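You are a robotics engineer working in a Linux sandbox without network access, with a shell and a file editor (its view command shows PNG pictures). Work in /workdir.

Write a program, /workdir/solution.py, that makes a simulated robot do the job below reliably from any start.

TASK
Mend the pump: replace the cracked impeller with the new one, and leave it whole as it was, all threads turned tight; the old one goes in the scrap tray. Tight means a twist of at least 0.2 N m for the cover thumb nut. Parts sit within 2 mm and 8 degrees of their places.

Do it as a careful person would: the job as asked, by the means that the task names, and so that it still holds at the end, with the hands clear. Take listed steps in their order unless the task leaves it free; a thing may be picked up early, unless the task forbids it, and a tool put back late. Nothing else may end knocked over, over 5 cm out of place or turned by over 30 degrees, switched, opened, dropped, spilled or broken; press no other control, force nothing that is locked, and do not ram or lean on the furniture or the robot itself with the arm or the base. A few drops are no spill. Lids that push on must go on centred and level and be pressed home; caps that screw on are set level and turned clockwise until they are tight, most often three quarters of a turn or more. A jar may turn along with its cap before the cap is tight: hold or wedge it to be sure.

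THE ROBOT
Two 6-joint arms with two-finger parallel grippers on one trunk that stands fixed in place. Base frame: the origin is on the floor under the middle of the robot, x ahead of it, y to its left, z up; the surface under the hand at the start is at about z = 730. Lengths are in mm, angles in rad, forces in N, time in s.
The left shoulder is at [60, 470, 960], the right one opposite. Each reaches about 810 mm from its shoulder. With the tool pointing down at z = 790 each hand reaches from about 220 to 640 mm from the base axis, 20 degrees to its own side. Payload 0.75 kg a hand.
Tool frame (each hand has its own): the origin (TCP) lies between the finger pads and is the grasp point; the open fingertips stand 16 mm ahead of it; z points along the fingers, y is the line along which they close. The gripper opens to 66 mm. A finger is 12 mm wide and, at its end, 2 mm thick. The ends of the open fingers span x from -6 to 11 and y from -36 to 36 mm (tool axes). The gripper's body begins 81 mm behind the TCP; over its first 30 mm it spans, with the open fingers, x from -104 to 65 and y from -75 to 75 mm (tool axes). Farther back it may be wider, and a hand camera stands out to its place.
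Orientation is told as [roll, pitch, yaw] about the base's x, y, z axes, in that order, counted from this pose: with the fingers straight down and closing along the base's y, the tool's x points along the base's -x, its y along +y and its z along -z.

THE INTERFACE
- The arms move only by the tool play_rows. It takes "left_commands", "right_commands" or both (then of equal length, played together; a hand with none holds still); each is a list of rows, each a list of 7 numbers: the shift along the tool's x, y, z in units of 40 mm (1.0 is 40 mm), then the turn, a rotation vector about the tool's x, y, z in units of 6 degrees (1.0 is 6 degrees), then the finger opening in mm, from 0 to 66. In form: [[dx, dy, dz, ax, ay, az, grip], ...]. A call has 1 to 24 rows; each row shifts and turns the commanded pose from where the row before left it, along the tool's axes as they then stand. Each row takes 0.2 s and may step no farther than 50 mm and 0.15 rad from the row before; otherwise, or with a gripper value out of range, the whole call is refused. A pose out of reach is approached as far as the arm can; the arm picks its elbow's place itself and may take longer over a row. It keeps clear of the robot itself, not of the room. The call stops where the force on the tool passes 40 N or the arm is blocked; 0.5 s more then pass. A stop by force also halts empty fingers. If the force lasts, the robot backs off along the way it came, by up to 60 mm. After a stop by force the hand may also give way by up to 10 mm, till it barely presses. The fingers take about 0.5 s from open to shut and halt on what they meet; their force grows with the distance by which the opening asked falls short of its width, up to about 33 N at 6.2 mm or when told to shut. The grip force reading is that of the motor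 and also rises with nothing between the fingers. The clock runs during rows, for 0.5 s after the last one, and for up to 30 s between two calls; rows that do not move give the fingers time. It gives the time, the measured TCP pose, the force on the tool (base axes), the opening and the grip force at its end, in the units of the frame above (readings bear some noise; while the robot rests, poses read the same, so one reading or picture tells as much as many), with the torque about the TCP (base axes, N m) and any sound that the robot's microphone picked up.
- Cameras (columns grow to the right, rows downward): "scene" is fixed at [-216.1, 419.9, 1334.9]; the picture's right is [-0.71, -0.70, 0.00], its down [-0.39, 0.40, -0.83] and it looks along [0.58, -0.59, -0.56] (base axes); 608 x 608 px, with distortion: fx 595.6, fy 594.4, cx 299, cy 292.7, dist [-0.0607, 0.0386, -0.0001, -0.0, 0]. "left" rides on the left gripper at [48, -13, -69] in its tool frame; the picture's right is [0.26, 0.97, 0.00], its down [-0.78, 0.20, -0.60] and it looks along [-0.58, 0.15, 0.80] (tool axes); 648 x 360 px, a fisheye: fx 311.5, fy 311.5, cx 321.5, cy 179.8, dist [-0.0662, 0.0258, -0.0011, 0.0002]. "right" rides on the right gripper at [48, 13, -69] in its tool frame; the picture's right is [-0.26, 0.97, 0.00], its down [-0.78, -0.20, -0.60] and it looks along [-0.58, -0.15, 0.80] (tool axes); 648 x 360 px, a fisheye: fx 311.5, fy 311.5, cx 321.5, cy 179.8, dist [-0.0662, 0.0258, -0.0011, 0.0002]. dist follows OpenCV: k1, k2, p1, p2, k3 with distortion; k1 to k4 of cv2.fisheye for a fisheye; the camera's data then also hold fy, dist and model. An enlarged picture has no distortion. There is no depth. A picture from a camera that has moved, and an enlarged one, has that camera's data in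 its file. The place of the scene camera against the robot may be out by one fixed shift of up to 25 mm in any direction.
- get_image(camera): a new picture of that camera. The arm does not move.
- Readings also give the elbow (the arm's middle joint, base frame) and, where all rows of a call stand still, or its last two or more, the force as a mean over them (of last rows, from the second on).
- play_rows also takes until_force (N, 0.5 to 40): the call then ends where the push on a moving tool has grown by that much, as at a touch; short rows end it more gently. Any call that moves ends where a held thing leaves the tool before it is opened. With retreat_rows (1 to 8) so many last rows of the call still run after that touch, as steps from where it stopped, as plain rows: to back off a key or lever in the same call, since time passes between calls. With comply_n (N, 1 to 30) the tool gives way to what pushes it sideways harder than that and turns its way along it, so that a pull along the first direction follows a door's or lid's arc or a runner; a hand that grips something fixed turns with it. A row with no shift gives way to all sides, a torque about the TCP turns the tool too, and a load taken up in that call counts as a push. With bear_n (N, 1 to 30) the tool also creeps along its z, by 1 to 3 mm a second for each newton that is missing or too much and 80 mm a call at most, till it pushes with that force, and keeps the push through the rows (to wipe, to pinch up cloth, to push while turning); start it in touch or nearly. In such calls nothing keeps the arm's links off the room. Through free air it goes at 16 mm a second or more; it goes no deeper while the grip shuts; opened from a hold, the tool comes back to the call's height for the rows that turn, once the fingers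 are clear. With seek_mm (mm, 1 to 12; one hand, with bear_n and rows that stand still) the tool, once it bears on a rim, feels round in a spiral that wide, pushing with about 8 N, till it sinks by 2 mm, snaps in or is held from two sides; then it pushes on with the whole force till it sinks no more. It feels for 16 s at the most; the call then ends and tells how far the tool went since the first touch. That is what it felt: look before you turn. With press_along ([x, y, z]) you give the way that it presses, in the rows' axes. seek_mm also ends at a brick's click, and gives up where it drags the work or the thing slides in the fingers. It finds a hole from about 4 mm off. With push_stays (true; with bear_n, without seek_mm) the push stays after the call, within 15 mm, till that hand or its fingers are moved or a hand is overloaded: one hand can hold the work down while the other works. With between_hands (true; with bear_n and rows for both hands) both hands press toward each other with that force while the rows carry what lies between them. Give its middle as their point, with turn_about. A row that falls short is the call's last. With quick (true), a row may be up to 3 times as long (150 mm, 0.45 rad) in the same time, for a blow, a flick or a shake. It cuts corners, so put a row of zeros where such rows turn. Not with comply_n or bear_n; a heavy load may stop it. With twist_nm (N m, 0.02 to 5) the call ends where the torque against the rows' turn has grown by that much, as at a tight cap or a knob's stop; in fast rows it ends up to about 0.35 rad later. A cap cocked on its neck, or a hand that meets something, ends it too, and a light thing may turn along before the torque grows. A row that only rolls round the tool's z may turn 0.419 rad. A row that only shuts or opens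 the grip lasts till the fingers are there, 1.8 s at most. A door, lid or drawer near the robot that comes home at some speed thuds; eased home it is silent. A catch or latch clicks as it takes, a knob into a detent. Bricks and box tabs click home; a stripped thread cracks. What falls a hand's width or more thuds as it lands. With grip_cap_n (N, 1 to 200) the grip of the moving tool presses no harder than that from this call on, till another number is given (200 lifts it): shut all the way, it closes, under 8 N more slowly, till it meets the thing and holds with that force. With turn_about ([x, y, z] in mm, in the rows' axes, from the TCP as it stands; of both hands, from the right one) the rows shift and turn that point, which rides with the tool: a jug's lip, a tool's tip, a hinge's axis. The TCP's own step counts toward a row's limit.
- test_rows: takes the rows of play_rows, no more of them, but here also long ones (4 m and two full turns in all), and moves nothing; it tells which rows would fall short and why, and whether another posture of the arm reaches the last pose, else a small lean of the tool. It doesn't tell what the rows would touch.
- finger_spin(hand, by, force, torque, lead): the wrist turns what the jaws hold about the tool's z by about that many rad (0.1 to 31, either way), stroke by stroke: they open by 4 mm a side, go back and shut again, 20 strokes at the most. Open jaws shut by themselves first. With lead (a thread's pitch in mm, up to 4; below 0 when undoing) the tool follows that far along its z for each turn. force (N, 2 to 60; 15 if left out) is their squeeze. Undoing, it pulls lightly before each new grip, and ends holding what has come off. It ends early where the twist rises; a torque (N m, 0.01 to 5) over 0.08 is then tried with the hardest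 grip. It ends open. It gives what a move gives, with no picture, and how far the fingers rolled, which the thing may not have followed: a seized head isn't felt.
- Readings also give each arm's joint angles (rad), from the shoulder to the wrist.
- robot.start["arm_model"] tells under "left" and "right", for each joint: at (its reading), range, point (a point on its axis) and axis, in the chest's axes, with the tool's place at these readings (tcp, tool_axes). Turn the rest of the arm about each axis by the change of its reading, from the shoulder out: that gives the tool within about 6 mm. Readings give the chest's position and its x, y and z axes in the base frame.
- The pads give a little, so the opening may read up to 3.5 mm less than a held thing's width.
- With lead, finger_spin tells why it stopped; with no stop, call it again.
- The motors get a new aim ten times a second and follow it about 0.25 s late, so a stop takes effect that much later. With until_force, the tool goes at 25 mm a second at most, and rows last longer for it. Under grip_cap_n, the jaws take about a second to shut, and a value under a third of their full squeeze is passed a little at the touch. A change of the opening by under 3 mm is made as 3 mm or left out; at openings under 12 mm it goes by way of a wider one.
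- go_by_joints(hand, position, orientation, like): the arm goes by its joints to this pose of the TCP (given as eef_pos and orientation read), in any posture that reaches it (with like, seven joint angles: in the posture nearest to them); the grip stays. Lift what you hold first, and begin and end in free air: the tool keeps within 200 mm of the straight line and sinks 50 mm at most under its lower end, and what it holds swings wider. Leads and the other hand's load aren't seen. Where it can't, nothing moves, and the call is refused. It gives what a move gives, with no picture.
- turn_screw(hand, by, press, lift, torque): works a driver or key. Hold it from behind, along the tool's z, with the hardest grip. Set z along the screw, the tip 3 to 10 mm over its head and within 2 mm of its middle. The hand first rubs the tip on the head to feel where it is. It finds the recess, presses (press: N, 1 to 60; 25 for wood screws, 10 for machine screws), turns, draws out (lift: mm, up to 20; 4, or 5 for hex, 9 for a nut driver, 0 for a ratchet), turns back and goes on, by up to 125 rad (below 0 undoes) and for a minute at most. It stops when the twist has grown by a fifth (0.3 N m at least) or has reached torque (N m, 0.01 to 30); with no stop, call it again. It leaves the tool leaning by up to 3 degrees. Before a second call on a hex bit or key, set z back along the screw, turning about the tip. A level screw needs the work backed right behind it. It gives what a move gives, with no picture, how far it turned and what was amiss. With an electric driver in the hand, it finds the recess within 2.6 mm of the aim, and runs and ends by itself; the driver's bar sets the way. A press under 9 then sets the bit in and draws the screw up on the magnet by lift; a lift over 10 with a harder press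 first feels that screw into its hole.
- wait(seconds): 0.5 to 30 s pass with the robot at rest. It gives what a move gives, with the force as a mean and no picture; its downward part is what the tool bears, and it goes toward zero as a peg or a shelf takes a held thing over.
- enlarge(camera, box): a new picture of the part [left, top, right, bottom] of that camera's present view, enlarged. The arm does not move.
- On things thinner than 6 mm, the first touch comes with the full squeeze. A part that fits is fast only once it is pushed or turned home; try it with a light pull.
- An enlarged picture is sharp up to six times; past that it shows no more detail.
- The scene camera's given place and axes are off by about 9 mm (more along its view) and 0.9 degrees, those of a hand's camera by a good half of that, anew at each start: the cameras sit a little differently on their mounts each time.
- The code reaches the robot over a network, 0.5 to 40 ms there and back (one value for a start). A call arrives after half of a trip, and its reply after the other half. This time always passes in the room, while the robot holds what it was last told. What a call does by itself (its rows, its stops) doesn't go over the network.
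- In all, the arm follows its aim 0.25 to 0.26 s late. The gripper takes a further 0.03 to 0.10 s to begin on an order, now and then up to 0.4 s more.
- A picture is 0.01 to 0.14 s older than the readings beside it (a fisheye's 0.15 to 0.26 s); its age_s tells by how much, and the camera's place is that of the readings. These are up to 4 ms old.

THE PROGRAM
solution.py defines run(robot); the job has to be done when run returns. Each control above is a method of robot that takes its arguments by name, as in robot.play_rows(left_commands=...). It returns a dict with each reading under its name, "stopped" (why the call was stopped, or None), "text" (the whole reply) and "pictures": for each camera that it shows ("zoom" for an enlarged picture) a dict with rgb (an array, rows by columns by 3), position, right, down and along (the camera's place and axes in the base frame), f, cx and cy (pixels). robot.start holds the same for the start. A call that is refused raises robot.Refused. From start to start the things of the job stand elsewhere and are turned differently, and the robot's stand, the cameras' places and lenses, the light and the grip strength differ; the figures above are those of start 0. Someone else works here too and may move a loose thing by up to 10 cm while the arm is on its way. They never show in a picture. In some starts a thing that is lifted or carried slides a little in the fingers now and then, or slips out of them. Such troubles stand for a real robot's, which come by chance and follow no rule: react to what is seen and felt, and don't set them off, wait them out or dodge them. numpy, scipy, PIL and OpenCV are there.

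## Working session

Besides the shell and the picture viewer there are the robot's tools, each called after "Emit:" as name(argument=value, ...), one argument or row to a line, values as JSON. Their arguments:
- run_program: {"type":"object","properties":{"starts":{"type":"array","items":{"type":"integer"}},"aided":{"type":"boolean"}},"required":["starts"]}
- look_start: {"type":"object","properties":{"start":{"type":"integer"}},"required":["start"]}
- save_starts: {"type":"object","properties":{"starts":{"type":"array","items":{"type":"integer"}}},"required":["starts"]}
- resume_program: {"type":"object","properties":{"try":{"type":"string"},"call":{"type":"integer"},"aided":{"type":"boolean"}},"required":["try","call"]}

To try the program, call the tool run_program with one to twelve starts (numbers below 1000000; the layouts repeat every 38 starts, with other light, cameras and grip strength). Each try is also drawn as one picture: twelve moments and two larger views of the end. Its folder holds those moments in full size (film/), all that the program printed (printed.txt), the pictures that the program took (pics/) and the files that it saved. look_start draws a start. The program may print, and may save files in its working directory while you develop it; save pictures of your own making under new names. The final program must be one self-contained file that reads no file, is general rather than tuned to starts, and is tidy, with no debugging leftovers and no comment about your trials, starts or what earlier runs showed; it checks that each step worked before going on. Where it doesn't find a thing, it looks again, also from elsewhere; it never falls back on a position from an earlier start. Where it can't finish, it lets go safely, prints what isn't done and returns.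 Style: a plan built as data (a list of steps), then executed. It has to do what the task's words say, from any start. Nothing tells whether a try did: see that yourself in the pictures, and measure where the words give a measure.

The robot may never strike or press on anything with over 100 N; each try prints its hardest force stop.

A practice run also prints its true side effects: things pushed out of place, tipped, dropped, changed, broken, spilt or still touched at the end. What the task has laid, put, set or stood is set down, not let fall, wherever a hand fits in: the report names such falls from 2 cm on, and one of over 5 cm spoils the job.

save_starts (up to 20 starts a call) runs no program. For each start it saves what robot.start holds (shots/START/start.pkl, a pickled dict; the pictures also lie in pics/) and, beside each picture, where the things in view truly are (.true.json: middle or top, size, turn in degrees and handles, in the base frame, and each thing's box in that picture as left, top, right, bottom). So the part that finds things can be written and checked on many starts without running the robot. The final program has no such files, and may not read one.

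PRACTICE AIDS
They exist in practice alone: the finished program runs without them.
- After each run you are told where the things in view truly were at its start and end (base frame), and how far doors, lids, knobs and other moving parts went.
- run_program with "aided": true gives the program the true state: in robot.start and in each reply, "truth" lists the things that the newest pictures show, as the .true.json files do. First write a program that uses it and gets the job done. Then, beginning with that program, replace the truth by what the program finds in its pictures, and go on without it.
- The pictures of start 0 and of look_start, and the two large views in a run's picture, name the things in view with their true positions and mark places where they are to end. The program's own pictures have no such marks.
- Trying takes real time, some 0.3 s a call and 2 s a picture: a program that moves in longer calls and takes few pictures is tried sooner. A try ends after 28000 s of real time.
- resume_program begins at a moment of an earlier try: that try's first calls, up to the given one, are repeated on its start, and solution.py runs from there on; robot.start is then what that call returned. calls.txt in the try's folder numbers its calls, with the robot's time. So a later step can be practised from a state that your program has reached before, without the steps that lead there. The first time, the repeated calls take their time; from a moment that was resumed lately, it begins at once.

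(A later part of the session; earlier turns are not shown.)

Emit:
run_program(
  starts=[122,200,215,226],
  aided=true,
)

```text
start 122: the program ran to its end; ended at 709 s after 435 calls; force stops 0; side effects: none; picture: runs/050_start122/film.png
truly, at the start (base frame, mm): new impeller middle [473.0, -46.0, 752.0], turned -53.0 degrees; pump cover middle [500.0, 95.0, 821.0], turned -90.0 degrees; cover thumb nut middle [500.0, 149.0, 822.0], turned -90.0 degrees; cover thumb nut middle [500.0, 41.0, 822.0], turned -90.0 degrees; pump scrap top [542.0, 236.0, 734.0], turned 84.0 degrees; black lead boot middle [575.0, -331.0, 754.0], turned 0.0 degrees; scrap tray middle [542.0, 236.0, 741.0], turned 84.0 degrees
truly, at the end (base frame, mm): new impeller middle [500.0, 95.0, 804.0], turned -30.0 degrees; pump cover middle [407.0, 273.0, 741.0], turned -150.0 degrees; cover thumb nut middle [377.0, 138.0, 737.0], turned 128.0 degrees; cover thumb nut middle [423.0, 197.0, 737.0], turned 64.0 degrees; cracked impeller middle [543.0, 234.0, 756.0], turned -67.0 degrees; pump scrap top [544.0, 235.0, 734.0], turned 84.0 degrees; scrap tray middle [544.0, 235.0, 741.0], turned 84.0 degrees; leaflet middle [818.0, 13.0, 856.0], turned -101.0 degrees; red lead boot middle [575.0, -393.0, 754.0], turned 0.0 degrees; black lead boot middle [575.0, -331.0, 754.0], turned 0.0 degrees; red lead boot middle [575.0, -455.0, 754.0], turned 0.0 degrees
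The pump is mended.

start 200: the program ran to its end; ended at 446 s after 279 calls; force stops 0; side effects: none; picture: runs/050_start200/film.png
truly, at the start (base frame, mm): new impeller middle [377.0, -107.0, 752.0], turned -139.0 degrees; pump cover middle [350.0, 45.0, 821.0], turned -90.0 degrees; cover thumb nut middle [350.0, 99.0, 822.0], turned -90.0 degrees; cover thumb nut middle [350.0, -9.0, 822.0], turned -90.0 degrees; pump scrap top [381.0, 188.0, 734.0], turned -166.0 degrees; leaflet middle [643.0, -62.0, 856.0], turned -92.0 degrees; scrap tray middle [381.0, 188.0, 741.0], turned -166.0 degrees; black lead boot middle [425.0, -381.0, 754.0], turned 0.0 degrees; black coil lead middle [540.0, -381.0, 752.0]; red lead boot middle [425.0, -443.0, 754.0], turned 0.0 degrees
truly, at the end (base frame, mm): new impeller middle [350.0, 45.0, 804.0], turned -150.0 degrees; pump cover middle [316.0, -163.0, 741.0], turned -60.0 degrees; cover thumb nut middle [287.0, 163.0, 737.0], turned -175.0 degrees; cover thumb nut middle [388.0, -180.0, 737.0], turned -167.0 degrees; cracked impeller middle [380.0, 186.0, 756.0], turned -62.0 degrees; pump scrap top [381.0, 188.0, 734.0], turned -167.0 degrees; scrap tray middle [381.0, 188.0, 741.0], turned -167.0 degrees; leaflet middle [643.0, -62.0, 856.0], turned -92.0 degrees; black lead boot middle [425.0, -381.0, 754.0], turned 0.0 degrees; red lead boot middle [425.0, -443.0, 754.0], turned 0.0 degrees; red lead boot middle [425.0, -505.0, 754.0], turned 0.0 degrees; black coil lead middle [540.0, -381.0, 752.0]; red spark plug lead middle [558.0, -443.0, 750.0]; red spark plug lead middle [558.0, -505.0, 750.0]
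The pump is mended.

start 215: the program ran to its end; ended at 430 s after 276 calls; force stops 0; side effects: none; picture: runs/050_start215/film.png
truly, at the start (base frame, mm): new impeller middle [432.0, 87.0, 752.0], turned 145.0 degrees; pump cover middle [350.0, 45.0, 821.0], turned -90.0 degrees; cover thumb nut middle [350.0, 99.0, 822.0], turned -90.0 degrees; cover thumb nut middle [350.0, -9.0, 822.0], turned -90.0 degrees; pump scrap top [340.0, 195.0, 734.0], turned -90.0 degrees; scrap tray middle [340.0, 195.0, 741.0], turned -90.0 degrees; leaflet middle [656.0, -66.0, 856.0], turned -102.0 degrees; black lead boot middle [425.0, -381.0, 754.0], turned 0.0 degrees; black coil lead middle [540.0, -381.0, 752.0]; red lead boot middle [425.0, -443.0, 754.0], turned 0.0 degrees
truly, at the end (base frame, mm): new impeller middle [350.0, 45.0, 804.0], turned 31.0 degrees; pump cover middle [362.0, -178.0, 741.0], turned -150.0 degrees; cover thumb nut middle [273.0, -46.0, 737.0], turned -145.0 degrees; cover thumb nut middle [374.0, -90.0, 737.0], turned 163.0 degrees; cracked impeller middle [339.0, 193.0, 756.0], turned -90.0 degrees; pump scrap top [340.0, 195.0, 734.0], turned -90.0 degrees; scrap tray middle [340.0, 195.0, 741.0], turned -90.0 degrees; leaflet middle [656.0, -66.0, 856.0], turned -102.0 degrees; black lead boot middle [425.0, -381.0, 754.0], turned 0.0 degrees; red lead boot middle [425.0, -443.0, 754.0], turned 0.0 degrees; red lead boot middle [425.0, -505.0, 754.0], turned 0.0 degrees; black coil lead middle [540.0, -381.0, 752.0]; red spark plug lead middle [558.0, -443.0, 750.0]; red spark plug lead middle [558.0, -505.0, 750.0]
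The pump is mended.

start 226: the program ran to its end; ended at 423 s after 235 calls; force stops 0; side effects: none; picture: runs/050_start226/film.png
truly, at the start (base frame, mm): new impeller middle [214.0, 16.0, 752.0], turned -21.0 degrees; pump cover middle [350.0, 45.0, 821.0], turned -90.0 degrees; cover thumb nut middle [350.0, 99.0, 822.0], turned -90.0 degrees; cover thumb nut middle [350.0, -9.0, 822.0], turned -90.0 degrees; pump scrap top [352.0, 198.0, 734.0], turned 144.0 degrees; scrap tray middle [352.0, 198.0, 741.0], turned 144.0 degrees; leaflet middle [624.0, -60.0, 856.0], turned -98.0 degrees
truly, at the end (base frame, mm): new impeller middle [214.0, 16.0, 752.0], turned -21.0 degrees; pump cover middle [350.0, 45.0, 821.0], turned -90.0 degrees; cover thumb nut middle [350.0, 99.0, 822.0], turned -90.0 degrees; cover thumb nut middle [350.0, -9.0, 822.0], turned -90.0 degrees; pump scrap top [352.0, 198.0, 734.0], turned 144.0 degrees; black lead boot middle [425.0, -381.0, 754.0], turned 0.0 degrees; red lead boot middle [425.0, -443.0, 754.0], turned 0.0 degrees; red lead boot middle [425.0, -505.0, 754.0], turned 0.0 degrees; scrap tray middle [352.0, 198.0, 741.0], turned 144.0 degrees; black coil lead middle [540.0, -381.0, 752.0]; red spark plug lead middle [558.0, -443.0, 750.0]; red spark plug lead middle [558.0, -505.0, 750.0]
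Trying to find the pump, the new impeller and the scrap tray: the new impeller can't be found.
Trying to find the pump, the new impeller and the scrap tray: the new impeller can't be found.
Trying to find the pump, the new impeller and the scrap tray: the new impeller can't be found.
Trying to find the pump, the new impeller and the scrap tray: the new impeller can't be found.
Not done: find the pump, the new impeller and the scrap tray; unscrew the left thumb nut and lay it aside; unscrew the right thumb nut and lay it aside; lay the cover aside; probe old; put the cracked impeller in the scrap tray; probe empty; fit the new impeller; probe new.
```

```bash
cd /workdir && cut -c1-170 runs/050_start226/dev.txt | head -120
```

```text
[0 0s] mount left 0.99 [ 51.19 -11.54 -73.73]
[0 0s] l spot pump [357.  46. 730.] OK 0.85/189 arm [-2.9  1.5 -6.7 -0.7 -1.5 -0.3] (355.1,46.3,729.8 y-0.2 t0.0) 
[0 0s] l spot pump [ 515. -154.  730.] no 0.26/240 arm [ 2.5 -1.6  0.4  0.4  0.7  0.4] (516.4,-153.4,729.9 y13.1 t0.0) 
[0 0s] mount right 0.98 [ 41.33  15.77 -63.54]
[4 9s] l spot pump [345.  46. 730.] OK 0.79/449 arm [-0.6 -3.3  4.8  0.2  0.4 -0.3] (352.1,45.5,730.0 y0.2 t0.1) 
[4 9s] l spot pump [393.  56. 730.] no 0.26/440 arm [-2.5 -1.5  3.1  0.  -0.1  0.2] (394.6,60.8,730.0 y45.9 t0.0) 
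[7 12s] l pump OK 0.78/466 arm [-0.1  0.3 -0.2  0.1  0.1  0.2]  
[7 12s] l spot new impeller [579. -36. 730.] no 0.23/101 arm [-0.  0.  0.  0.  0. -0.] (585.6,-42.9,730.0 y-0.4 t0.0) T(214,16,752 y69 t0)
[7 12s] l spot new impeller [ 539. -150.  730.] no 0.21/92 arm [-0.  0.  0.  0.  0. -0.] (553.1,-173.2,730.0 y-1.5 t0.0) T(214,16,752 y69 t0)
[7 12s] l spot new impeller [ 593. -104.  730.] no 0.14/89 arm [-0.  0.  0.  0.  0.  0.] (601.6,-100.7,730.0 y-0.5 t0.0) T(214,16,752 y69 t0)
[7 12s] l spot new impeller [575. -58. 730.] no 0.23/98 arm [ 0.  0.  0.  0. -0.  0.] (586.9,-44.0,730.0 y-5.4 t0.0) T(214,16,752 y69 t0)
[10 16s] l pump OK 0.84/553 arm [-0.4  0.4  0.9  0.3  0.2  0. ]  
[10 16s] l spot new impeller [585. -34. 730.] no 0.23/92 arm [-0. -0.  0. -0.  0. -0.] (590.9,-38.3,730.0 y8.3 t0.0) T(214,16,752 y69 t0)
[10 16s] l spot new impeller [571.  86. 730.] no 0.11/107 arm [-0.  0.  0.  0.  0.  0.] (574.3,94.5,730.0 y0.3 t0.0) T(214,16,752 y69 t0)
[10 16s] l spot scrap tray [351. 206. 730.] OK 0.96/116 arm [ 0.1 -0.2 -0.  -0.1 -0.  -0.1] (354.1,197.6,729.9 y53.8 t0.1) T(352,198,741 y-126 t0)
[10 16s] l spot scrap tray [403. 230. 730.] no 0.36/86 arm [-0.  0.  0.  0.  0.  0.] (397.3,238.7,730.0 y-36.6 t0.0) T(352,198,741 y-126 t0)
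[10 16s] l spot scrap tray [357. 264. 730.] no 0.26/102 arm [ 0. -0. -0. -0. -0. -0.] (380.6,250.9,730.0 y-35.7 t0.0) T(352,198,741 y-126 t0)
[10 16s] l spot scrap tray [397. 172. 730.] no 0.42/90 arm [ 0.  -0.1 -0.  -0.  -0.  -0. ] (383.4,176.2,730.0 y54.1 t0.0) T(352,198,741 y-126 t0)
[14 25s] r pump OK 0.90/456 arm [-4.1 -0.9 -0.6  0.7 -0.4 -2.1]  
[14 25s] r spot new impeller [ 535. -160.  730.] no 0.27/100 arm [ 0. -0.  0. -0. -0. -0.] (557.0,-170.3,730.0 y10.0 t0.0) T(214,16,752 y69 t0)
[14 25s] r spot new impeller [597. -98. 730.] no 0.12/104 arm [-0.  0. -0.  0.  0.  0.] (582.2,-83.5,730.0 y19.4 t0.0) T(214,16,752 y69 t0)
[14 25s] r spot new impeller [ 571. -170.  730.] no 0.27/100 arm [-0.  0. -0.  0.  0. -0.] (558.3,-170.9,730.0 y7.7 t0.0) T(214,16,752 y69 t0)
[14 25s] r spot new impeller [579.  98. 730.] no 0.22/67 arm [ 0.  0.  0.  0. -0. -0.] (574.1,93.6,730.0 y-15.8 t0.0) T(214,16,752 y69 t0)
[17 29s] r pump OK 0.91/614 arm [ 0.3 -0.5  0.4  0.1  0.1 -0.1]  
[17 29s] r spot new impeller [577. -34. 730.] no 0.31/104 arm [-0. -0.  0. -0.  0. -0.] (602.5,-41.5,730.0 y-21.6 t0.0) T(214,16,752 y69 t0)
[17 29s] r spot new impeller [573.  84. 730.] no 0.23/106 arm [-0.  0.  0. -0.  0.  0.] (593.8,98.3,730.0 y-14.5 t0.0) T(214,16,752 y69 t0)
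[21 36s] l pump OK 0.76/295 arm [ 0.3  0.4 -0.1 -0.1  0.  -0.1]  
[21 36s] l spot new impeller [583.  80. 730.] no 0.23/103 arm [-0. -0.  0.  0.  0. -0.] (600.3,65.2,730.0 y-4.5 t0.0) T(214,16,752 y69 t0)
[25 42s] r pump OK 0.89/309 arm [-0.  -0.2 -0.2  0.3 -0.1  0.1]  
[25 42s] r spot new impeller [ 617. -198.  730.] no 0.34/100 arm [-0. -0.  0. -0.  0. -0.] (618.4,-200.3,730.0 y14.8 t0.0) T(214,16,752 y69 t0)
[25 42s] r spot new impeller [581. -78. 730.] no 0.19/110 arm [-0. -0.  0. -0.  0.  0.] (586.7,-77.6,730.0 y27.0 t0.0) T(214,16,752 y69 t0)
[25 42s] r spot new impeller [573. -24. 730.] no 0.16/108 arm [-0.  0.  0. -0.  0.  0.] (585.6,-22.6,730.0 y-19.7 t0.0) T(214,16,752 y69 t0)
[25 42s] r spot new impeller [569. -60. 730.] no 0.21/109 arm [-0. -0. -0.  0. -0. -0.] (567.8,-63.0,730.0 y-21.6 t0.0) T(214,16,752 y69 t0)
[29 48s] l pump OK 0.86/263 arm [ 0.   0.7 -0.3 -0.   0.2  0. ]  
[29 48s] l spot new impeller [215.  18. 730.] OK 0.65/119 arm [ 0.  -0.  -0.1  0.   0.  -0. ] (215.2,17.1,730.0 y9.8 t0.0) T(214,16,752 y69 t0)
[29 48s] l spot new impeller [575. -38. 730.] no 0.25/76 arm [-0.1 -0.  -0.  -0.   0.  -0. ] (585.7,-47.9,730.0 y-15.4 t0.0) T(214,16,752 y69 t0)
[29 48s] l spot new impeller [583. -58. 730.] no 0.29/77 arm [-0.1  0.  -0.  -0.   0.   0. ] (602.0,-54.2,730.0 y15.3 t0.0) T(214,16,752 y69 t0)
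[29 48s] l spot new impeller [357.  92. 730.] no 0.62/16 arm [-0. -0.  0.  0.  0. -0.] (372.7,84.4,730.0 y1.9 t0.0) T(214,16,752 y69 t0)
[32 52s] l pump OK 0.83/450 arm [ 0.6 -1.  -0.5  0.4  0.1 -0.1]  
[32 52s] l spot new impeller [215.  17. 730.] no 0.58/215 arm [-0.1  0.  -0.1  0.   0.  -0. ] (214.5,16.2,730.0 y9.2 t0.0) T(214,16,752 y69 t0)
[32 52s] l spot new impeller [215.  17. 730.] no 0.58/215 arm [-0.1  0.  -0.1  0.   0.  -0. ] (214.5,16.2,730.0 y9.2 t0.0) T(214,16,752 y69 t0)
[36 59s] r pump OK 0.89/187 arm [-0.  -0.4 -0.1  0.1  0.   0.1]  
[36 59s] r spot new impeller [215.  14. 730.] OK 0.79/128 arm [ 0. -0. -0.  0.  0. -0.] (215.7,16.5,730.0 y9.2 t0.0) T(214,16,752 y69 t0)
[36 59s] r spot new impeller [ 645. -200.  730.] no 0.41/75 arm [-0.  0. -0. -0.  0.  0.] (648.6,-195.6,730.0 y26.0 t0.0) T(214,16,752 y69 t0)
[36 59s] r spot new impeller [593. -78. 730.] no 0.22/80 arm [ 0.   0.1 -0.   0.  -0.   0. ] (581.8,-60.9,730.0 y-19.5 t0.0) T(214,16,752 y69 t0)
[36 59s] r spot new impeller [577. -22. 730.] no 0.20/79 arm [-0.1 -0.   0.  -0.   0.   0. ] (595.0,-21.3,730.0 y-17.4 t0.0) T(214,16,752 y69 t0)
[40 66s] l pump OK 0.82/442 arm [-0.2  0.1 -0.2  0.1 -0.   0.1]  
[40 66s] l spot new impeller [216.  16. 730.] no 0.56/213 arm [-0.  0. -0.  0.  0. -0.] (214.5,16.1,730.0 y9.1 t0.0) T(214,16,752 y69 t0)
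[40 66s] l spot new impeller [216.  16. 730.] no 0.57/213 arm [-0.  0. -0.  0.  0. -0.] (214.5,16.1,730.0 y9.1 t0.0) T(214,16,752 y69 t0)
[43 70s] l pump OK 0.83/367 arm [ 1.   0.  -0.5 -0.2  0.2  0.1]  
[43 70s] l spot new impeller [407.  40. 730.] no 0.19/45 arm [ 0. -0.  0.  0.  0. -0.] (403.8,25.0,730.0 y-2.4 t0.0) T(214,16,752 y69 t0)
[43 70s] l spot new impeller [383.  56. 730.] no 0.11/3 arm [ 0. -0. -0. -0.  0. -0.] (374.0,54.4,730.0 y29.8 t0.0) T(214,16,752 y69 t0)
[43 70s] l spot new impeller [571.  98. 730.] no 0.13/145 arm [ 0. -0.  0.  0. -0. -0.] (569.9,93.1,730.0 y29.8 t0.0) T(214,16,752 y69 t0)
[43 70s] l spot new impeller [369.  72. 730.] no 0.91/6 arm [ 0. -0. -0.  0.  0. -0.] (360.8,54.9,730.0 y-21.3 t0.0) T(214,16,752 y69 t0)
[47 79s] r pump OK 0.90/379 arm [ 1.1  0.8 -1.3  0.2  0.1 -0. ]  
[47 79s] r spot new impeller [409.  54. 730.] no 0.33/42 arm [-0.  0. -0. -0.  0.  0.] (404.4,75.5,730.0 y1.1 t0.0) T(214,16,752 y69 t0)
[47 79s] r spot new impeller [579. -60. 730.] no 0.16/143 arm [-0. -0.  0. -0. -0. -0.] (583.6,-63.7,730.0 y26.7 t0.0) T(214,16,752 y69 t0)
[47 79s] r spot new impeller [ 619. -182.  730.] no 0.57/69 arm [-0. -0.  0. -0. -0. -0.] (624.2,-185.7,730.0 y-19.6 t0.0) T(214,16,752 y69 t0)
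[47 79s] r spot new impeller [ 539. -162.  730.] no 0.18/139 arm [ 0.  0.  0. -0. -0.  0.] (544.4,-153.5,730.0 y-11.6 t0.0) T(214,16,752 y69 t0)
[50 83s] r pump OK 0.87/89 arm [ 0.4 -0.3  0.2  0.2  0.1  0.1]  
[50 83s] r spot new impeller [ 624. -186.  730.] no 0.16/63 arm [-0.1 -0.   0.1 -0.  -0.   0. ] (642.8,-200.2,730.0 y-16.6 t0.0) T(214,16,752 y69 t0)
[54 92s] l pump OK 0.91/207 arm [ 0.4 -0.9  0.6  0.2  0.2  0.1]  
[54 92s] l spot new impeller [215.  16. 730.] OK 0.75/117 arm [ 0. -0. -0. -0. -0. -0.] (214.8,17.3,730.0 y9.0 t0.0) T(214,16,752 y69 t0)
[54 92s] l spot new impeller [223.  36. 730.] OK 0.72/118 arm [ 0. -0. -0. -0. -0.  0.] (214.8,17.5,730.0 y8.9 t0.0) T(214,16,752 y69 t0)
[54 92s] l spot new impeller [293.  40. 730.] no 0.21/46 arm [-0.  0.  0.  0.  0.  0.] (295.2,23.3,730.0 y-10.6 t0.0) T(214,16,752 y69 t0)
[54 92s] l spot new impeller [321.  58. 730.] no 0.68/23 arm [-0. -0.  0. -0.  0.  0.] (323.7,45.9,730.0 y-0.6 t0.0) T(214,16,752 y69 t0)
[58 102s] r pump OK 0.89/224 arm [ 0.5  1.2 -0.7 -0.1 -0.1 -0.1]  
[58 102s] r spot new impeller [217.  12. 730.] OK 0.80/128 arm [ 0.  0.  0.  0. -0. -0.] (215.2,15.3,730.0 y9.4 t0.0) T(214,16,752 y69 t0)
[58 102s] r spot new impeller [293.  54. 730.] no 0.11/52 arm [-0. -0.  0. -0.  0. -0.] (293.5,61.3,730.0 y13.1 t0.0) T(214,16,752 y69 t0)
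[58 102s] r spot new impeller [577. -50. 730.] no 0.20/84 arm [ 0. -0.  0. -0. -0. -0.] (583.0,-50.3,730.0 y-9.1 t0.0) T(214,16,752 y69 t0)
[58 102s] r spot new impeller [323.  30. 730.] no 0.68/22 arm [-0.  0.  0.  0.  0. -0.] (323.3,51.1,730.0 y0.4 t0.0) T(214,16,752 y69 t0)
[58 102s] TROUBLE find the pump, the new impeller and the scrap tray the new impeller can't be found
[60 106s] mount left 0.99 [ 51.12 -11.58 -73.78]
[60 106s] mount right 0.98 [ 41.44  15.83 -63.44]
[64 115s] l spot pump [344.  42. 730.] OK 0.77/427 arm [ 0.  -0.  -0.1 -0.   0.   0. ] (352.0,46.3,730.0 y-0.0 t0.0) 
[67 118s] l pump OK 0.81/431 arm [ 0.1 -0.1  0.1  0.   0.  -0.1]  
[67 118s] l spot new impeller [579. -36. 730.] no 0.24/101 arm [-0.  0.  0.  0.  0. -0.] (585.5,-41.5,730.0 y-0.2 t0.0) T(214,16,752 y69 t0)
[67 118s] l spot new impeller [ 537. -148.  730.] no 0.20/90 arm [-0.  0.  0.  0.  0. -0.] (553.3,-172.1,730.0 y-1.1 t0.0) T(214,16,752 y69 t0)
[67 118s] l spot new impeller [ 593. -102.  730.] no 0.11/95 arm [ 0. -0. -0. -0. -0.  0.] (586.5,-90.7,730.0 y-9.9 t0.0) T(214,16,752 y69 t0)
[67 118s] l spot new impeller [575. -58. 730.] no 0.20/100 arm [ 0.  0.  0.  0. -0.  0.] (585.7,-42.0,730.0 y-9.1 t0.0) T(214,16,752 y69 t0)
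[70 122s] l pump OK 0.84/548 arm [-0.3  0.3  0.6  0.2 -0.   0.1]  
[70 122s] l spot new impeller [585. -36. 730.] no 0.24/92 arm [-0. -0.  0. -0.  0. -0.] (591.2,-37.7,730.0 y11.3 t0.0) T(214,16,752 y69 t0)
[70 122s] l spot new impeller [573.  86. 730.] no 0.12/108 arm [-0.  0.  0.  0.  0.  0.] (574.4,95.5,730.0 y-0.7 t0.0) T(214,16,752 y69 t0)
[70 122s] l spot new impeller [593. -56. 730.] no 0.21/92 arm [-0.  0.  0.  0.  0.  0.] (604.2,-40.9,730.0 y28.1 t0.0) T(214,16,752 y69 t0)
[74 130s] r pump OK 0.90/448 arm [-0.7  0.8  0.2 -0.1 -0.  -0. ]  
[74 130s] r spot new impeller [595. -98. 730.] no 0.15/104 arm [-0.  0. -0.  0.  0.  0.] (580.7,-82.1,730.0 y19.7 t0.0) T(214,16,752 y69 t0)
[74 130s] r spot new impeller [ 539. -150.  730.] no 0.28/108 arm [ 0. -0.  0. -0. -0. -0.] (549.5,-164.8,730.0 y10.9 t0.0) T(214,16,752 y69 t0)
[74 130s] r spot new impeller [573. -58. 730.] no 0.13/104 arm [ 0. -0.  0. -0. -0. -0.] (583.5,-73.1,730.0 y3.0 t0.0) T(214,16,752 y69 t0)
[74 130s] r spot new impeller [569.  94. 730.] no 0.16/88 arm [-0. -0.  0. -0.  0.  0.] (574.5,94.8,730.0 y-10.9 t0.0) T(214,16,752 y69 t0)
[77 134s] r pump OK 0.93/597 arm [ 0.3  0.5  0.2 -0.1  0.2 -0.1]  
[77 134s] r spot new impeller [579. -34. 730.] no 0.35/104 arm [-0. -0.  0. -0.  0. -0.] (601.3,-40.3,730.0 y-14.8 t0.0) T(214,16,752 y69 t0)
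[77 134s] r spot new impeller [573.  84. 730.] no 0.21/104 arm [-0.  0.  0.  0.  0.  0.] (594.4,98.8,730.0 y-14.4 t0.0) T(214,16,752 y69 t0)
[77 134s] r spot new impeller [347. -16. 730.] no 0.43/27 arm [-0.  0. -0.  0.  0.  0.] (350.9,-5.1,730.0 y11.2 t0.0) T(214,16,752 y69 t0)
[81 142s] l pump OK 0.75/300 arm [ 0.2  0.3 -0.1 -0.1 -0.  -0.1]  
[81 142s] l spot new impeller [583.  80. 730.] no 0.23/103 arm [-0. -0.  0.  0.  0. -0.] (600.3,65.6,730.0 y-4.4 t0.0) T(214,16,752 y69 t0)
[85 148s] r pump OK 0.88/304 arm [ 0.3 -0.   0.1  0.2  0.1 -0. ]  
[85 148s] r spot new impeller [ 619. -198.  730.] no 0.33/104 arm [-0. -0.  0. -0.  0. -0.] (618.1,-199.8,730.0 y30.8 t0.0) T(214,16,752 y69 t0)
[85 148s] r spot new impeller [581. -78. 730.] no 0.23/112 arm [-0. -0.  0. -0.  0.  0.] (586.9,-77.2,730.0 y25.6 t0.0) T(214,16,752 y69 t0)
[85 148s] r spot new impeller [571. -24. 730.] no 0.19/108 arm [-0.  0.  0. -0.  0.  0.] (585.9,-21.7,730.0 y-19.0 t0.0) T(214,16,752 y69 t0)
[85 148s] r spot new impeller [569. -60. 730.] no 0.20/106 arm [ 0.  0. -0.  0. -0. -0.] (569.3,-61.4,730.0 y-16.8 t0.0) T(214,16,752 y69 t0)
[89 154s] l pump OK 0.88/271 arm [ 0.3  0.6  0.  -0.1  0.2 -0. ]  
[89 154s] l spot new impeller [215.  20. 730.] OK 0.69/121 arm [ 0. -0. -0. -0.  0. -0.] (215.0,17.8,730.0 y10.0 t0.0) T(214,16,752 y69 t0)
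[89 154s] l spot new impeller [575. -36. 730.] no 0.25/77 arm [-0. -0.  0.  0.  0. -0.] (581.6,-44.8,730.0 y12.7 t0.0) T(214,16,752 y69 t0)
[89 154s] l spot new impeller [583. -56. 730.] no 0.26/76 arm [ 0.  0.  0.  0. -0.  0.] (582.6,-45.6,730.0 y10.7 t0.0) T(214,16,752 y69 t0)
[89 154s] l spot new impeller [323.  66. 730.] no 1.00/5 arm [ 0.  0.  0. -0.  0.  0.] (337.4,54.7,730.0 y-17.1 t0.0) T(214,16,752 y69 t0)
[92 158s] l pump OK 0.81/447 arm [ 0.6 -0.7 -0.2  0.4  0.1 -0.1]  
[92 158s] l spot new impeller [215.  18. 730.] no 0.58/216 arm [-0.  0. -0.  0.  0. -0.] (214.4,16.9,730.0 y9.3 t0.0) T(214,16,752 y69 t0)
[92 158s] l spot new impeller [215.  18. 730.] no 0.58/216 arm [-0.  0. -0.  0.  0. -0.] (214.4,16.9,730.0 y9.3 t0.0) T(214,16,752 y69 t0)
[96 165s] r pump OK 0.92/180 arm [ 0.   0.1 -0.1 -0.   0.  -0. ]  
[96 165s] r spot new impeller [215.  16. 730.] OK 0.82/129 arm [-0. -0. -0. -0.  0. -0.] (215.2,17.2,730.0 y9.2 t0.0) T(214,16,752 y69 t0)
[96 165s] r spot new impeller [ 647. -200.  730.] no 0.41/74 arm [ 0.  0. -0. -0.  0.  0.] (648.0,-195.0,730.0 y25.6 t0.0) T(214,16,752 y69 t0)
[96 165s] r spot new impeller [595. -78. 730.] no 0.23/80 arm [ 0.  0. -0.  0. -0.  0.] (581.8,-60.4,730.0 y-19.6 t0.0) T(214,16,752 y69 t0)
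[96 165s] r spot new impeller [361.   0. 730.] no 0.75/12 arm [-0. -0. -0.  0.  0. -0.] (375.0,14.3,730.0 y-21.2 t0.0) T(214,16,752 y69 t0)
[100 172s] l pump OK 0.82/441 arm [-0.   0.1 -0.2  0.1  0.  -0. ]  
[100 172s] l spot new impeller [215.  17. 730.] no 0.55/210 arm [-0.  0. -0.  0.  0. -0.] (214.3,16.7,730.0 y9.3 t0.0) T(214,16,752 y69 t0)
[100 172s] l spot new impeller [215.  17. 730.] no 0.55/210 arm [-0.  0. -0.  0.  0. -0.] (214.3,16.7,730.0 y9.4 t0.0) T(214,16,752 y69 t0)
[103 176s] l pump OK 0.85/364 arm [ 0.9 -0.1 -0.4 -0.1  0.2  0.1]  
[103 176s] l spot new impeller [409.  40. 730.] no 0.13/45 arm [ 0. -0. -0.  0.  0. -0.] (403.5,27.9,730.0 y-4.3 t0.0) T(214,16,752 y69 t0)
[103 176s] l spot new impeller [383.  58. 730.] no 1.00/5 arm [ 0.  0. -0.  0.  0. -0.] (371.7,39.9,730.0 y29.6 t0.0) T(214,16,752 y69 t0)
[103 176s] l spot new impeller [571.  98. 730.] no 0.13/142 arm [ 0. -0. -0.  0. -0. -0.] (569.4,93.5,730.0 y-15.2 t0.0) T(214,16,752 y69 t0)
```

```bash
cd /workdir && grep -n -i "trouble\|PROBE\|DONE" runs/050_start122/dev.txt | cut -c1-160; ls -d runs/*start36 runs/*start74 runs/*start112 2>/dev/null
```

```text
19:[17 28s] DONE find the pump, the new impeller and the scrap tray cpu 6.71
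64:[85 151s] DONE unscrew the left thumb nut and lay it aside cpu 8.27
194:[285 512s] DONE unscrew the right thumb nut and lay it aside cpu 12.62
208:[309 541s] DONE lay the cover aside cpu 13.82
210:[313 547s] PROBE old 0.0
212:[316 551s] PROBE old 1.0
214:[319 556s] PROBE old -1.0
215:[319 556s] DONE probe old cpu 14.37
234:[345 587s] DONE put the cracked impeller in the scrap tray cpu 15.69
236:[349 591s] PROBE empty 0.0
238:[352 595s] PROBE empty 1.0
240:[355 600s] PROBE empty -1.0
241:[355 600s] DONE probe empty cpu 16.15
277:[425 696s] DONE fit the new impeller cpu 18.66
279:[429 700s] PROBE new 0.0
281:[432 704s] PROBE new 1.0
283:[435 709s] PROBE new -1.0
284:[435 709s] DONE probe new cpu 19.19
runs/021_start36
```

View /workdir/runs/050_start226/fit0032.jpg

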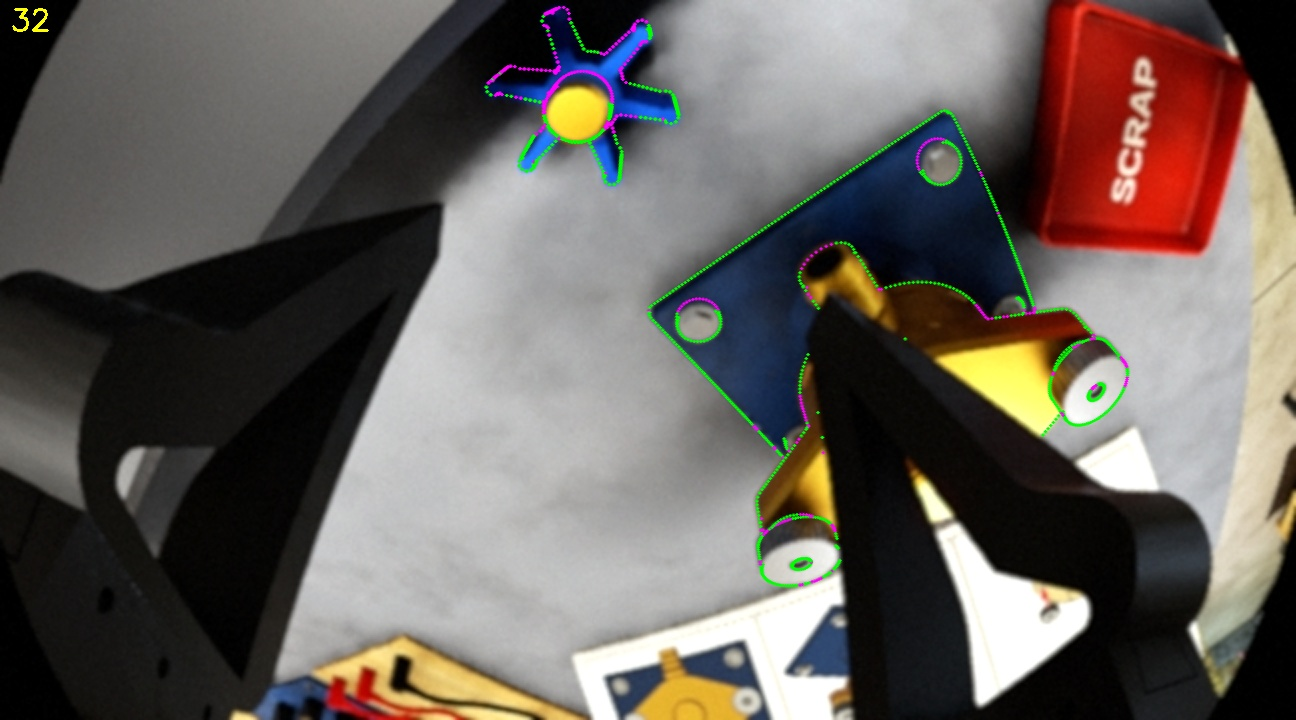

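```bash
cd /workdir && sed -n 64,194p runs/050_start122/dev.txt | cut -c1-150 | grep -v "settled\|l pump OK\|r pump OK" | head -70
```

```text
[85 151s] DONE unscrew the left thumb nut and lay it aside cpu 8.27
[96 164s] grip right thumb nut F=[3.3, -3.7, -0.1] M=[0.01, 0.36, -0.06] open=24.6 ff=33.0 lag=[  2. -19.  10.   2.  -8.  -2.]
[97 168s] stroke 0.22 0.0 T(500,41,822 y79 t0) F=[3.7, -2.8, -0.4] M=[0.07, 0.17, 0.0] open=24.6 ff=33.1 lag=[  7. -21.  16. -11. -14.   9.]
[98 169s] clearance 6.05
[101 175s] grip right thumb nut F=[-0.4, 0.2, -0.2] M=[0.01, 0.25, -0.06] open=24.1 ff=32.6 lag=[  0. -20.  13.   2. -10.  -5.]
[102 178s] stroke 0.45 -0.05 T(500,41,822 y160 t0) F=[-1.0, 1.1, -3.2] M=[-0.24, 0.03, -0.05] open=24.1 ff=33.5 lag=[  6. -21.  16.  -8. -11.   6.]
[103 179s] clearance 6.9
[107 186s] grip right thumb nut F=[-6.2, 4.4, -0.1] M=[-0.2, 0.02, -0.03] open=24.6 ff=32.5 lag=[  1. -20.  11.  -2. -10.  -2.]
[108 189s] stroke 0.67 -0.07 T(500,41,823 y-116 t0) F=[-4.3, 7.3, -6.6] M=[0.02, -0.02, -0.07] open=24.4 ff=32.9 lag=[  7. -16.   7.  -6.  -9.   9.]
[109 190s] clearance 5.66
[111 195s] grip right thumb nut F=[10.8, -9.5, 4.1] M=[0.26, 0.38, -0.05] open=24.9 ff=33.3 lag=[  2. -14.   1.  -3.  -2.  -4.]
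[112 198s] stroke 0.89 0.01 T(500,41,823 y-35 t0) F=[0.6, -0.9, -1.9] M=[-0.09, 0.2, 0.01] open=24.9 ff=33.1 lag=[  5. -14.   3.  -4. -10.   2.]
[113 199s] clearance 5.57
[115 204s] grip right thumb nut F=[8.3, -7.6, 4.9] M=[0.26, 0.33, -0.03] open=24.4 ff=32.6 lag=[  1. -19.   7.  -0.  -9.  -2.]
[116 208s] stroke 1.11 0.03 T(500,41,823 y43 t0) F=[3.4, -2.5, -6.7] M=[0.05, 0.28, 0.03] open=24.4 ff=32.3 lag=[  6. -15.  -3.  -5.  -3.   2.]
[117 208s] clearance 0.36
[121 216s] grip right thumb nut F=[-10.6, 8.3, 0.2] M=[-0.25, -0.27, 0.04] open=24.4 ff=32.7 lag=[  0. -20.  12.  -1. -12.  -1.]
[122 219s] stroke 1.34 -0.06 T(500,41,823 y129 t0) F=[-2.0, 4.5, -3.7] M=[-0.21, 0.02, -0.06] open=24.4 ff=33.0 lag=[ 10. -20.   9. -10.  -6.  11.]
[123 220s] clearance 4.59
[127 228s] grip right thumb nut F=[-3.3, 3.1, -0.1] M=[-0.13, -0.3, 0.03] open=24.6 ff=33.0 lag=[  1. -18.   9.  -1.  -7.  -4.]
[128 231s] stroke 1.56 -0.04 T(500,41,824 y-147 t0) F=[-1.5, 3.3, -7.5] M=[-0.07, 0.05, -0.04] open=24.6 ff=32.6 lag=[  8. -19.   7.  -7.  -5.  10.]
[129 232s] clearance 5.68
[136 242s] grip right thumb nut F=[8.5, -7.6, 2.8] M=[0.11, 0.45, -0.06] open=24.9 ff=32.7 lag=[  3. -20.   9.  -2.  -6.  -3.]
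[137 245s] stroke 1.78 -0.03 T(500,41,824 y-68 t0) F=[5.2, -4.2, -7.1] M=[-0.11, 0.2, -0.03] open=24.9 ff=32.8 lag=[  6. -20.   6.  -8.   0.   6.]
[138 246s] clearance 6.68
[141 253s] grip right thumb nut F=[7.9, -6.7, 2.0] M=[0.15, 0.48, -0.06] open=24.4 ff=33.3 lag=[  3. -19.   7.  -0.  -4.  -8.]
[142 256s] stroke 2.01 -0.09 T(500,41,824 y11 t0) F=[-2.1, 3.4, -8.3] M=[-0.26, -0.02, -0.09] open=24.1 ff=32.9 lag=[  6. -23.  10. -13.  -4.  10.]
[143 257s] clearance 6.29
[149 266s] grip right thumb nut F=[-10.4, 9.8, -1.8] M=[-0.25, -0.25, 0.0] open=24.6 ff=33.2 lag=[  3. -21.  10.   3.  -7.  -3.]
[150 269s] stroke 2.23 0.02 T(500,41,824 y95 t0) F=[7.5, -6.9, -4.9] M=[-0.11, 0.2, 0.02] open=24.4 ff=33.1 lag=[  5. -20.   8.  -7.   1.   3.]
[151 270s] clearance 6.22
[155 277s] grip right thumb nut F=[-3.5, 3.8, -0.1] M=[-0.14, -0.2, 0.06] open=24.9 ff=33.1 lag=[  2. -18.  11.  -1.  -6.  -4.]
[156 280s] stroke 2.45 -0.08 T(500,41,824 y175 t0) F=[-0.9, 2.8, -4.4] M=[-0.13, 0.05, -0.08] open=24.9 ff=32.8 lag=[  7. -15.   3. -10.   2.   2.]
[157 282s] clearance 5.59
[161 289s] grip right thumb nut F=[-1.6, 2.9, -0.4] M=[-0.07, -0.1, 0.04] open=24.4 ff=33.2 lag=[  3. -18.   8.   1.  -4.  -4.]
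[162 292s] stroke 2.67 -0.09 T(500,41,825 y-108 t0) F=[-3.1, 5.4, -7.7] M=[-0.24, 0.02, -0.09] open=24.4 ff=32.9 lag=[  8. -18.   4. -10.   2.   8.]
[163 293s] clearance 5.43
[168 301s] grip right thumb nut F=[9.2, -6.7, 2.4] M=[0.03, 0.37, -0.1] open=24.6 ff=32.8 lag=[  2. -19.  10.   3.  -8.  -5.]
[169 304s] stroke 2.9 -0.05 T(500,41,825 y-26 t0) F=[-5.4, 6.9, -2.6] M=[-0.28, -0.02, -0.05] open=24.4 ff=32.5 lag=[  5. -21.  11.  -5.  -9.   5.]
[170 306s] clearance 3.88
[174 312s] grip right thumb nut F=[2.9, -1.8, 0.3] M=[-0.1, -0.13, 0.04] open=24.9 ff=33.1 lag=[  2. -21.  10.   4.  -3.  -6.]
[175 316s] stroke 3.12 -0.09 T(500,41,825 y54 t0) F=[-2.8, 6.2, -9.9] M=[-0.36, -0.14, -0.09] open=24.9 ff=33.1 lag=[  7. -20.   6.  -7.   4.   9.]
[176 317s] clearance 6.96
[180 324s] grip right thumb nut F=[-5.2, 5.0, -0.3] M=[-0.2, -0.17, 0.06] open=24.4 ff=33.3 lag=[  1. -21.  10.   4.  -7.  -7.]
[181 327s] stroke 3.34 -0.09 T(500,41,825 y132 t0) F=[-0.7, 4.5, -3.7] M=[-0.27, -0.01, -0.09] open=24.4 ff=33.0 lag=[ 10. -24.  12. -11.  -2.   7.]
[182 328s] clearance 8.52
[187 336s] grip right thumb nut F=[-4.2, 3.9, -0.6] M=[-0.18, -0.2, 0.04] open=24.6 ff=32.7 lag=[  0. -20.  11.   7.  -7. -10.]
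[188 339s] stroke 3.57 -0.13 T(500,41,826 y-145 t0) F=[-4.2, 8.4, -8.5] M=[-0.38, -0.1, -0.13] open=24.4 ff=33.3 lag=[  6. -20.   7.  -8.   1.   5.]
[189 340s] clearance 4.58
[194 349s] grip right thumb nut F=[-3.6, 4.0, -0.7] M=[-0.19, -0.23, 0.09] open=24.9 ff=33.0 lag=[ -0. -21.  13.   3.  -6.  -6.]
[195 352s] stroke 3.79 -0.14 T(500,41,826 y-65 t0) F=[-4.7, 7.7, -9.4] M=[-0.38, -0.1, -0.14] open=24.9 ff=32.6 lag=[  6. -20.   7.  -5.   3.   2.]
[196 353s] clearance 4.76
[200 360s] grip right thumb nut F=[3.8, -2.4, 0.4] M=[-0.06, -0.2, 0.03] open=24.4 ff=33.1 lag=[ -1. -19.   9.   4.  -2.  -7.]
[201 363s] stroke 4.01 -0.11 T(500,41,826 y12 t0) F=[3.1, -1.4, -5.3] M=[-0.29, -0.02, -0.11] open=24.1 ff=32.5 lag=[  3. -20.   8.  -7.   0.   5.]
[202 364s] clearance 5.36
[207 372s] grip right thumb nut F=[-5.7, 5.8, 0.4] M=[-0.17, -0.2, 0.0] open=24.6 ff=32.7 lag=[ -1. -16.   7.   2.  -7.  -8.]
[208 376s] stroke 4.23 -0.12 T(500,41,826 y95 t0) F=[-1.0, 3.9, -3.2] M=[-0.33, -0.12, -0.12] open=24.4 ff=33.2 lag=[  5. -23.  18.  -5.  -3.   4.]
[209 377s] clearance 15.33
[213 384s] grip right thumb nut F=[1.7, -1.3, 0.9] M=[0.11, 0.12, -0.01] open=24.9 ff=32.6 lag=[ -1. -13.   9.   2.  -6.  -7.]
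[214 387s] stroke 4.46 -0.09 T(500,41,826 y175 t0) F=[-0.7, 1.4, -5.0] M=[-0.27, 0.01, -0.09] open=24.9 ff=32.9 lag=[  6. -18.  16.  -8.  -6.   5.]
[215 388s] clearance 10.12
[219 395s] grip right thumb nut F=[1.2, -1.7, 2.7] M=[0.11, 0.04, 0.05] open=24.4 ff=33.1 lag=[ -1. -14.  13.   1. -10.  -6.]
[220 398s] stroke 4.68 -0.11 T(500,41,827 y-107 t0) F=[-0.1, 2.3, -4.8] M=[-0.33, 0.03, -0.11] open=24.4 ff=33.0 lag=[  4. -16.  17.  -6.  -5.   4.]
[221 399s] clearance 8.12
[225 406s] grip right thumb nut F=[-6.5, 4.9, 0.0] M=[0.01, -0.09, 0.01] open=24.4 ff=33.2 lag=[ -2. -14.  15.   4. -12.  -9.]
[226 410s] stroke 4.9 -0.01 T(500,41,827 y-23 t0) F=[6.3, -6.1, -0.5] M=[0.07, 0.18, -0.01] open=24.4 ff=32.4 lag=[  4. -15.  15.  -2.  -1.   7.]
[227 411s] clearance 5.8
[233 420s] grip right thumb nut F=[1.1, -0.2, 4.4] M=[0.16, 0.18, 0.03] open=24.9 ff=32.6 lag=[  1. -13.  21.   4. -17.  -8.]
[234 423s] stroke 5.12 -0.07 T(500,41,827 y58 t0) F=[-7.6, 10.3, -1.6] M=[-0.18, 0.06, -0.07] open=24.9 ff=32.4 lag=[  4. -14.  24.  -7. -13.   6.]
[235 424s] clearance 8.73
```

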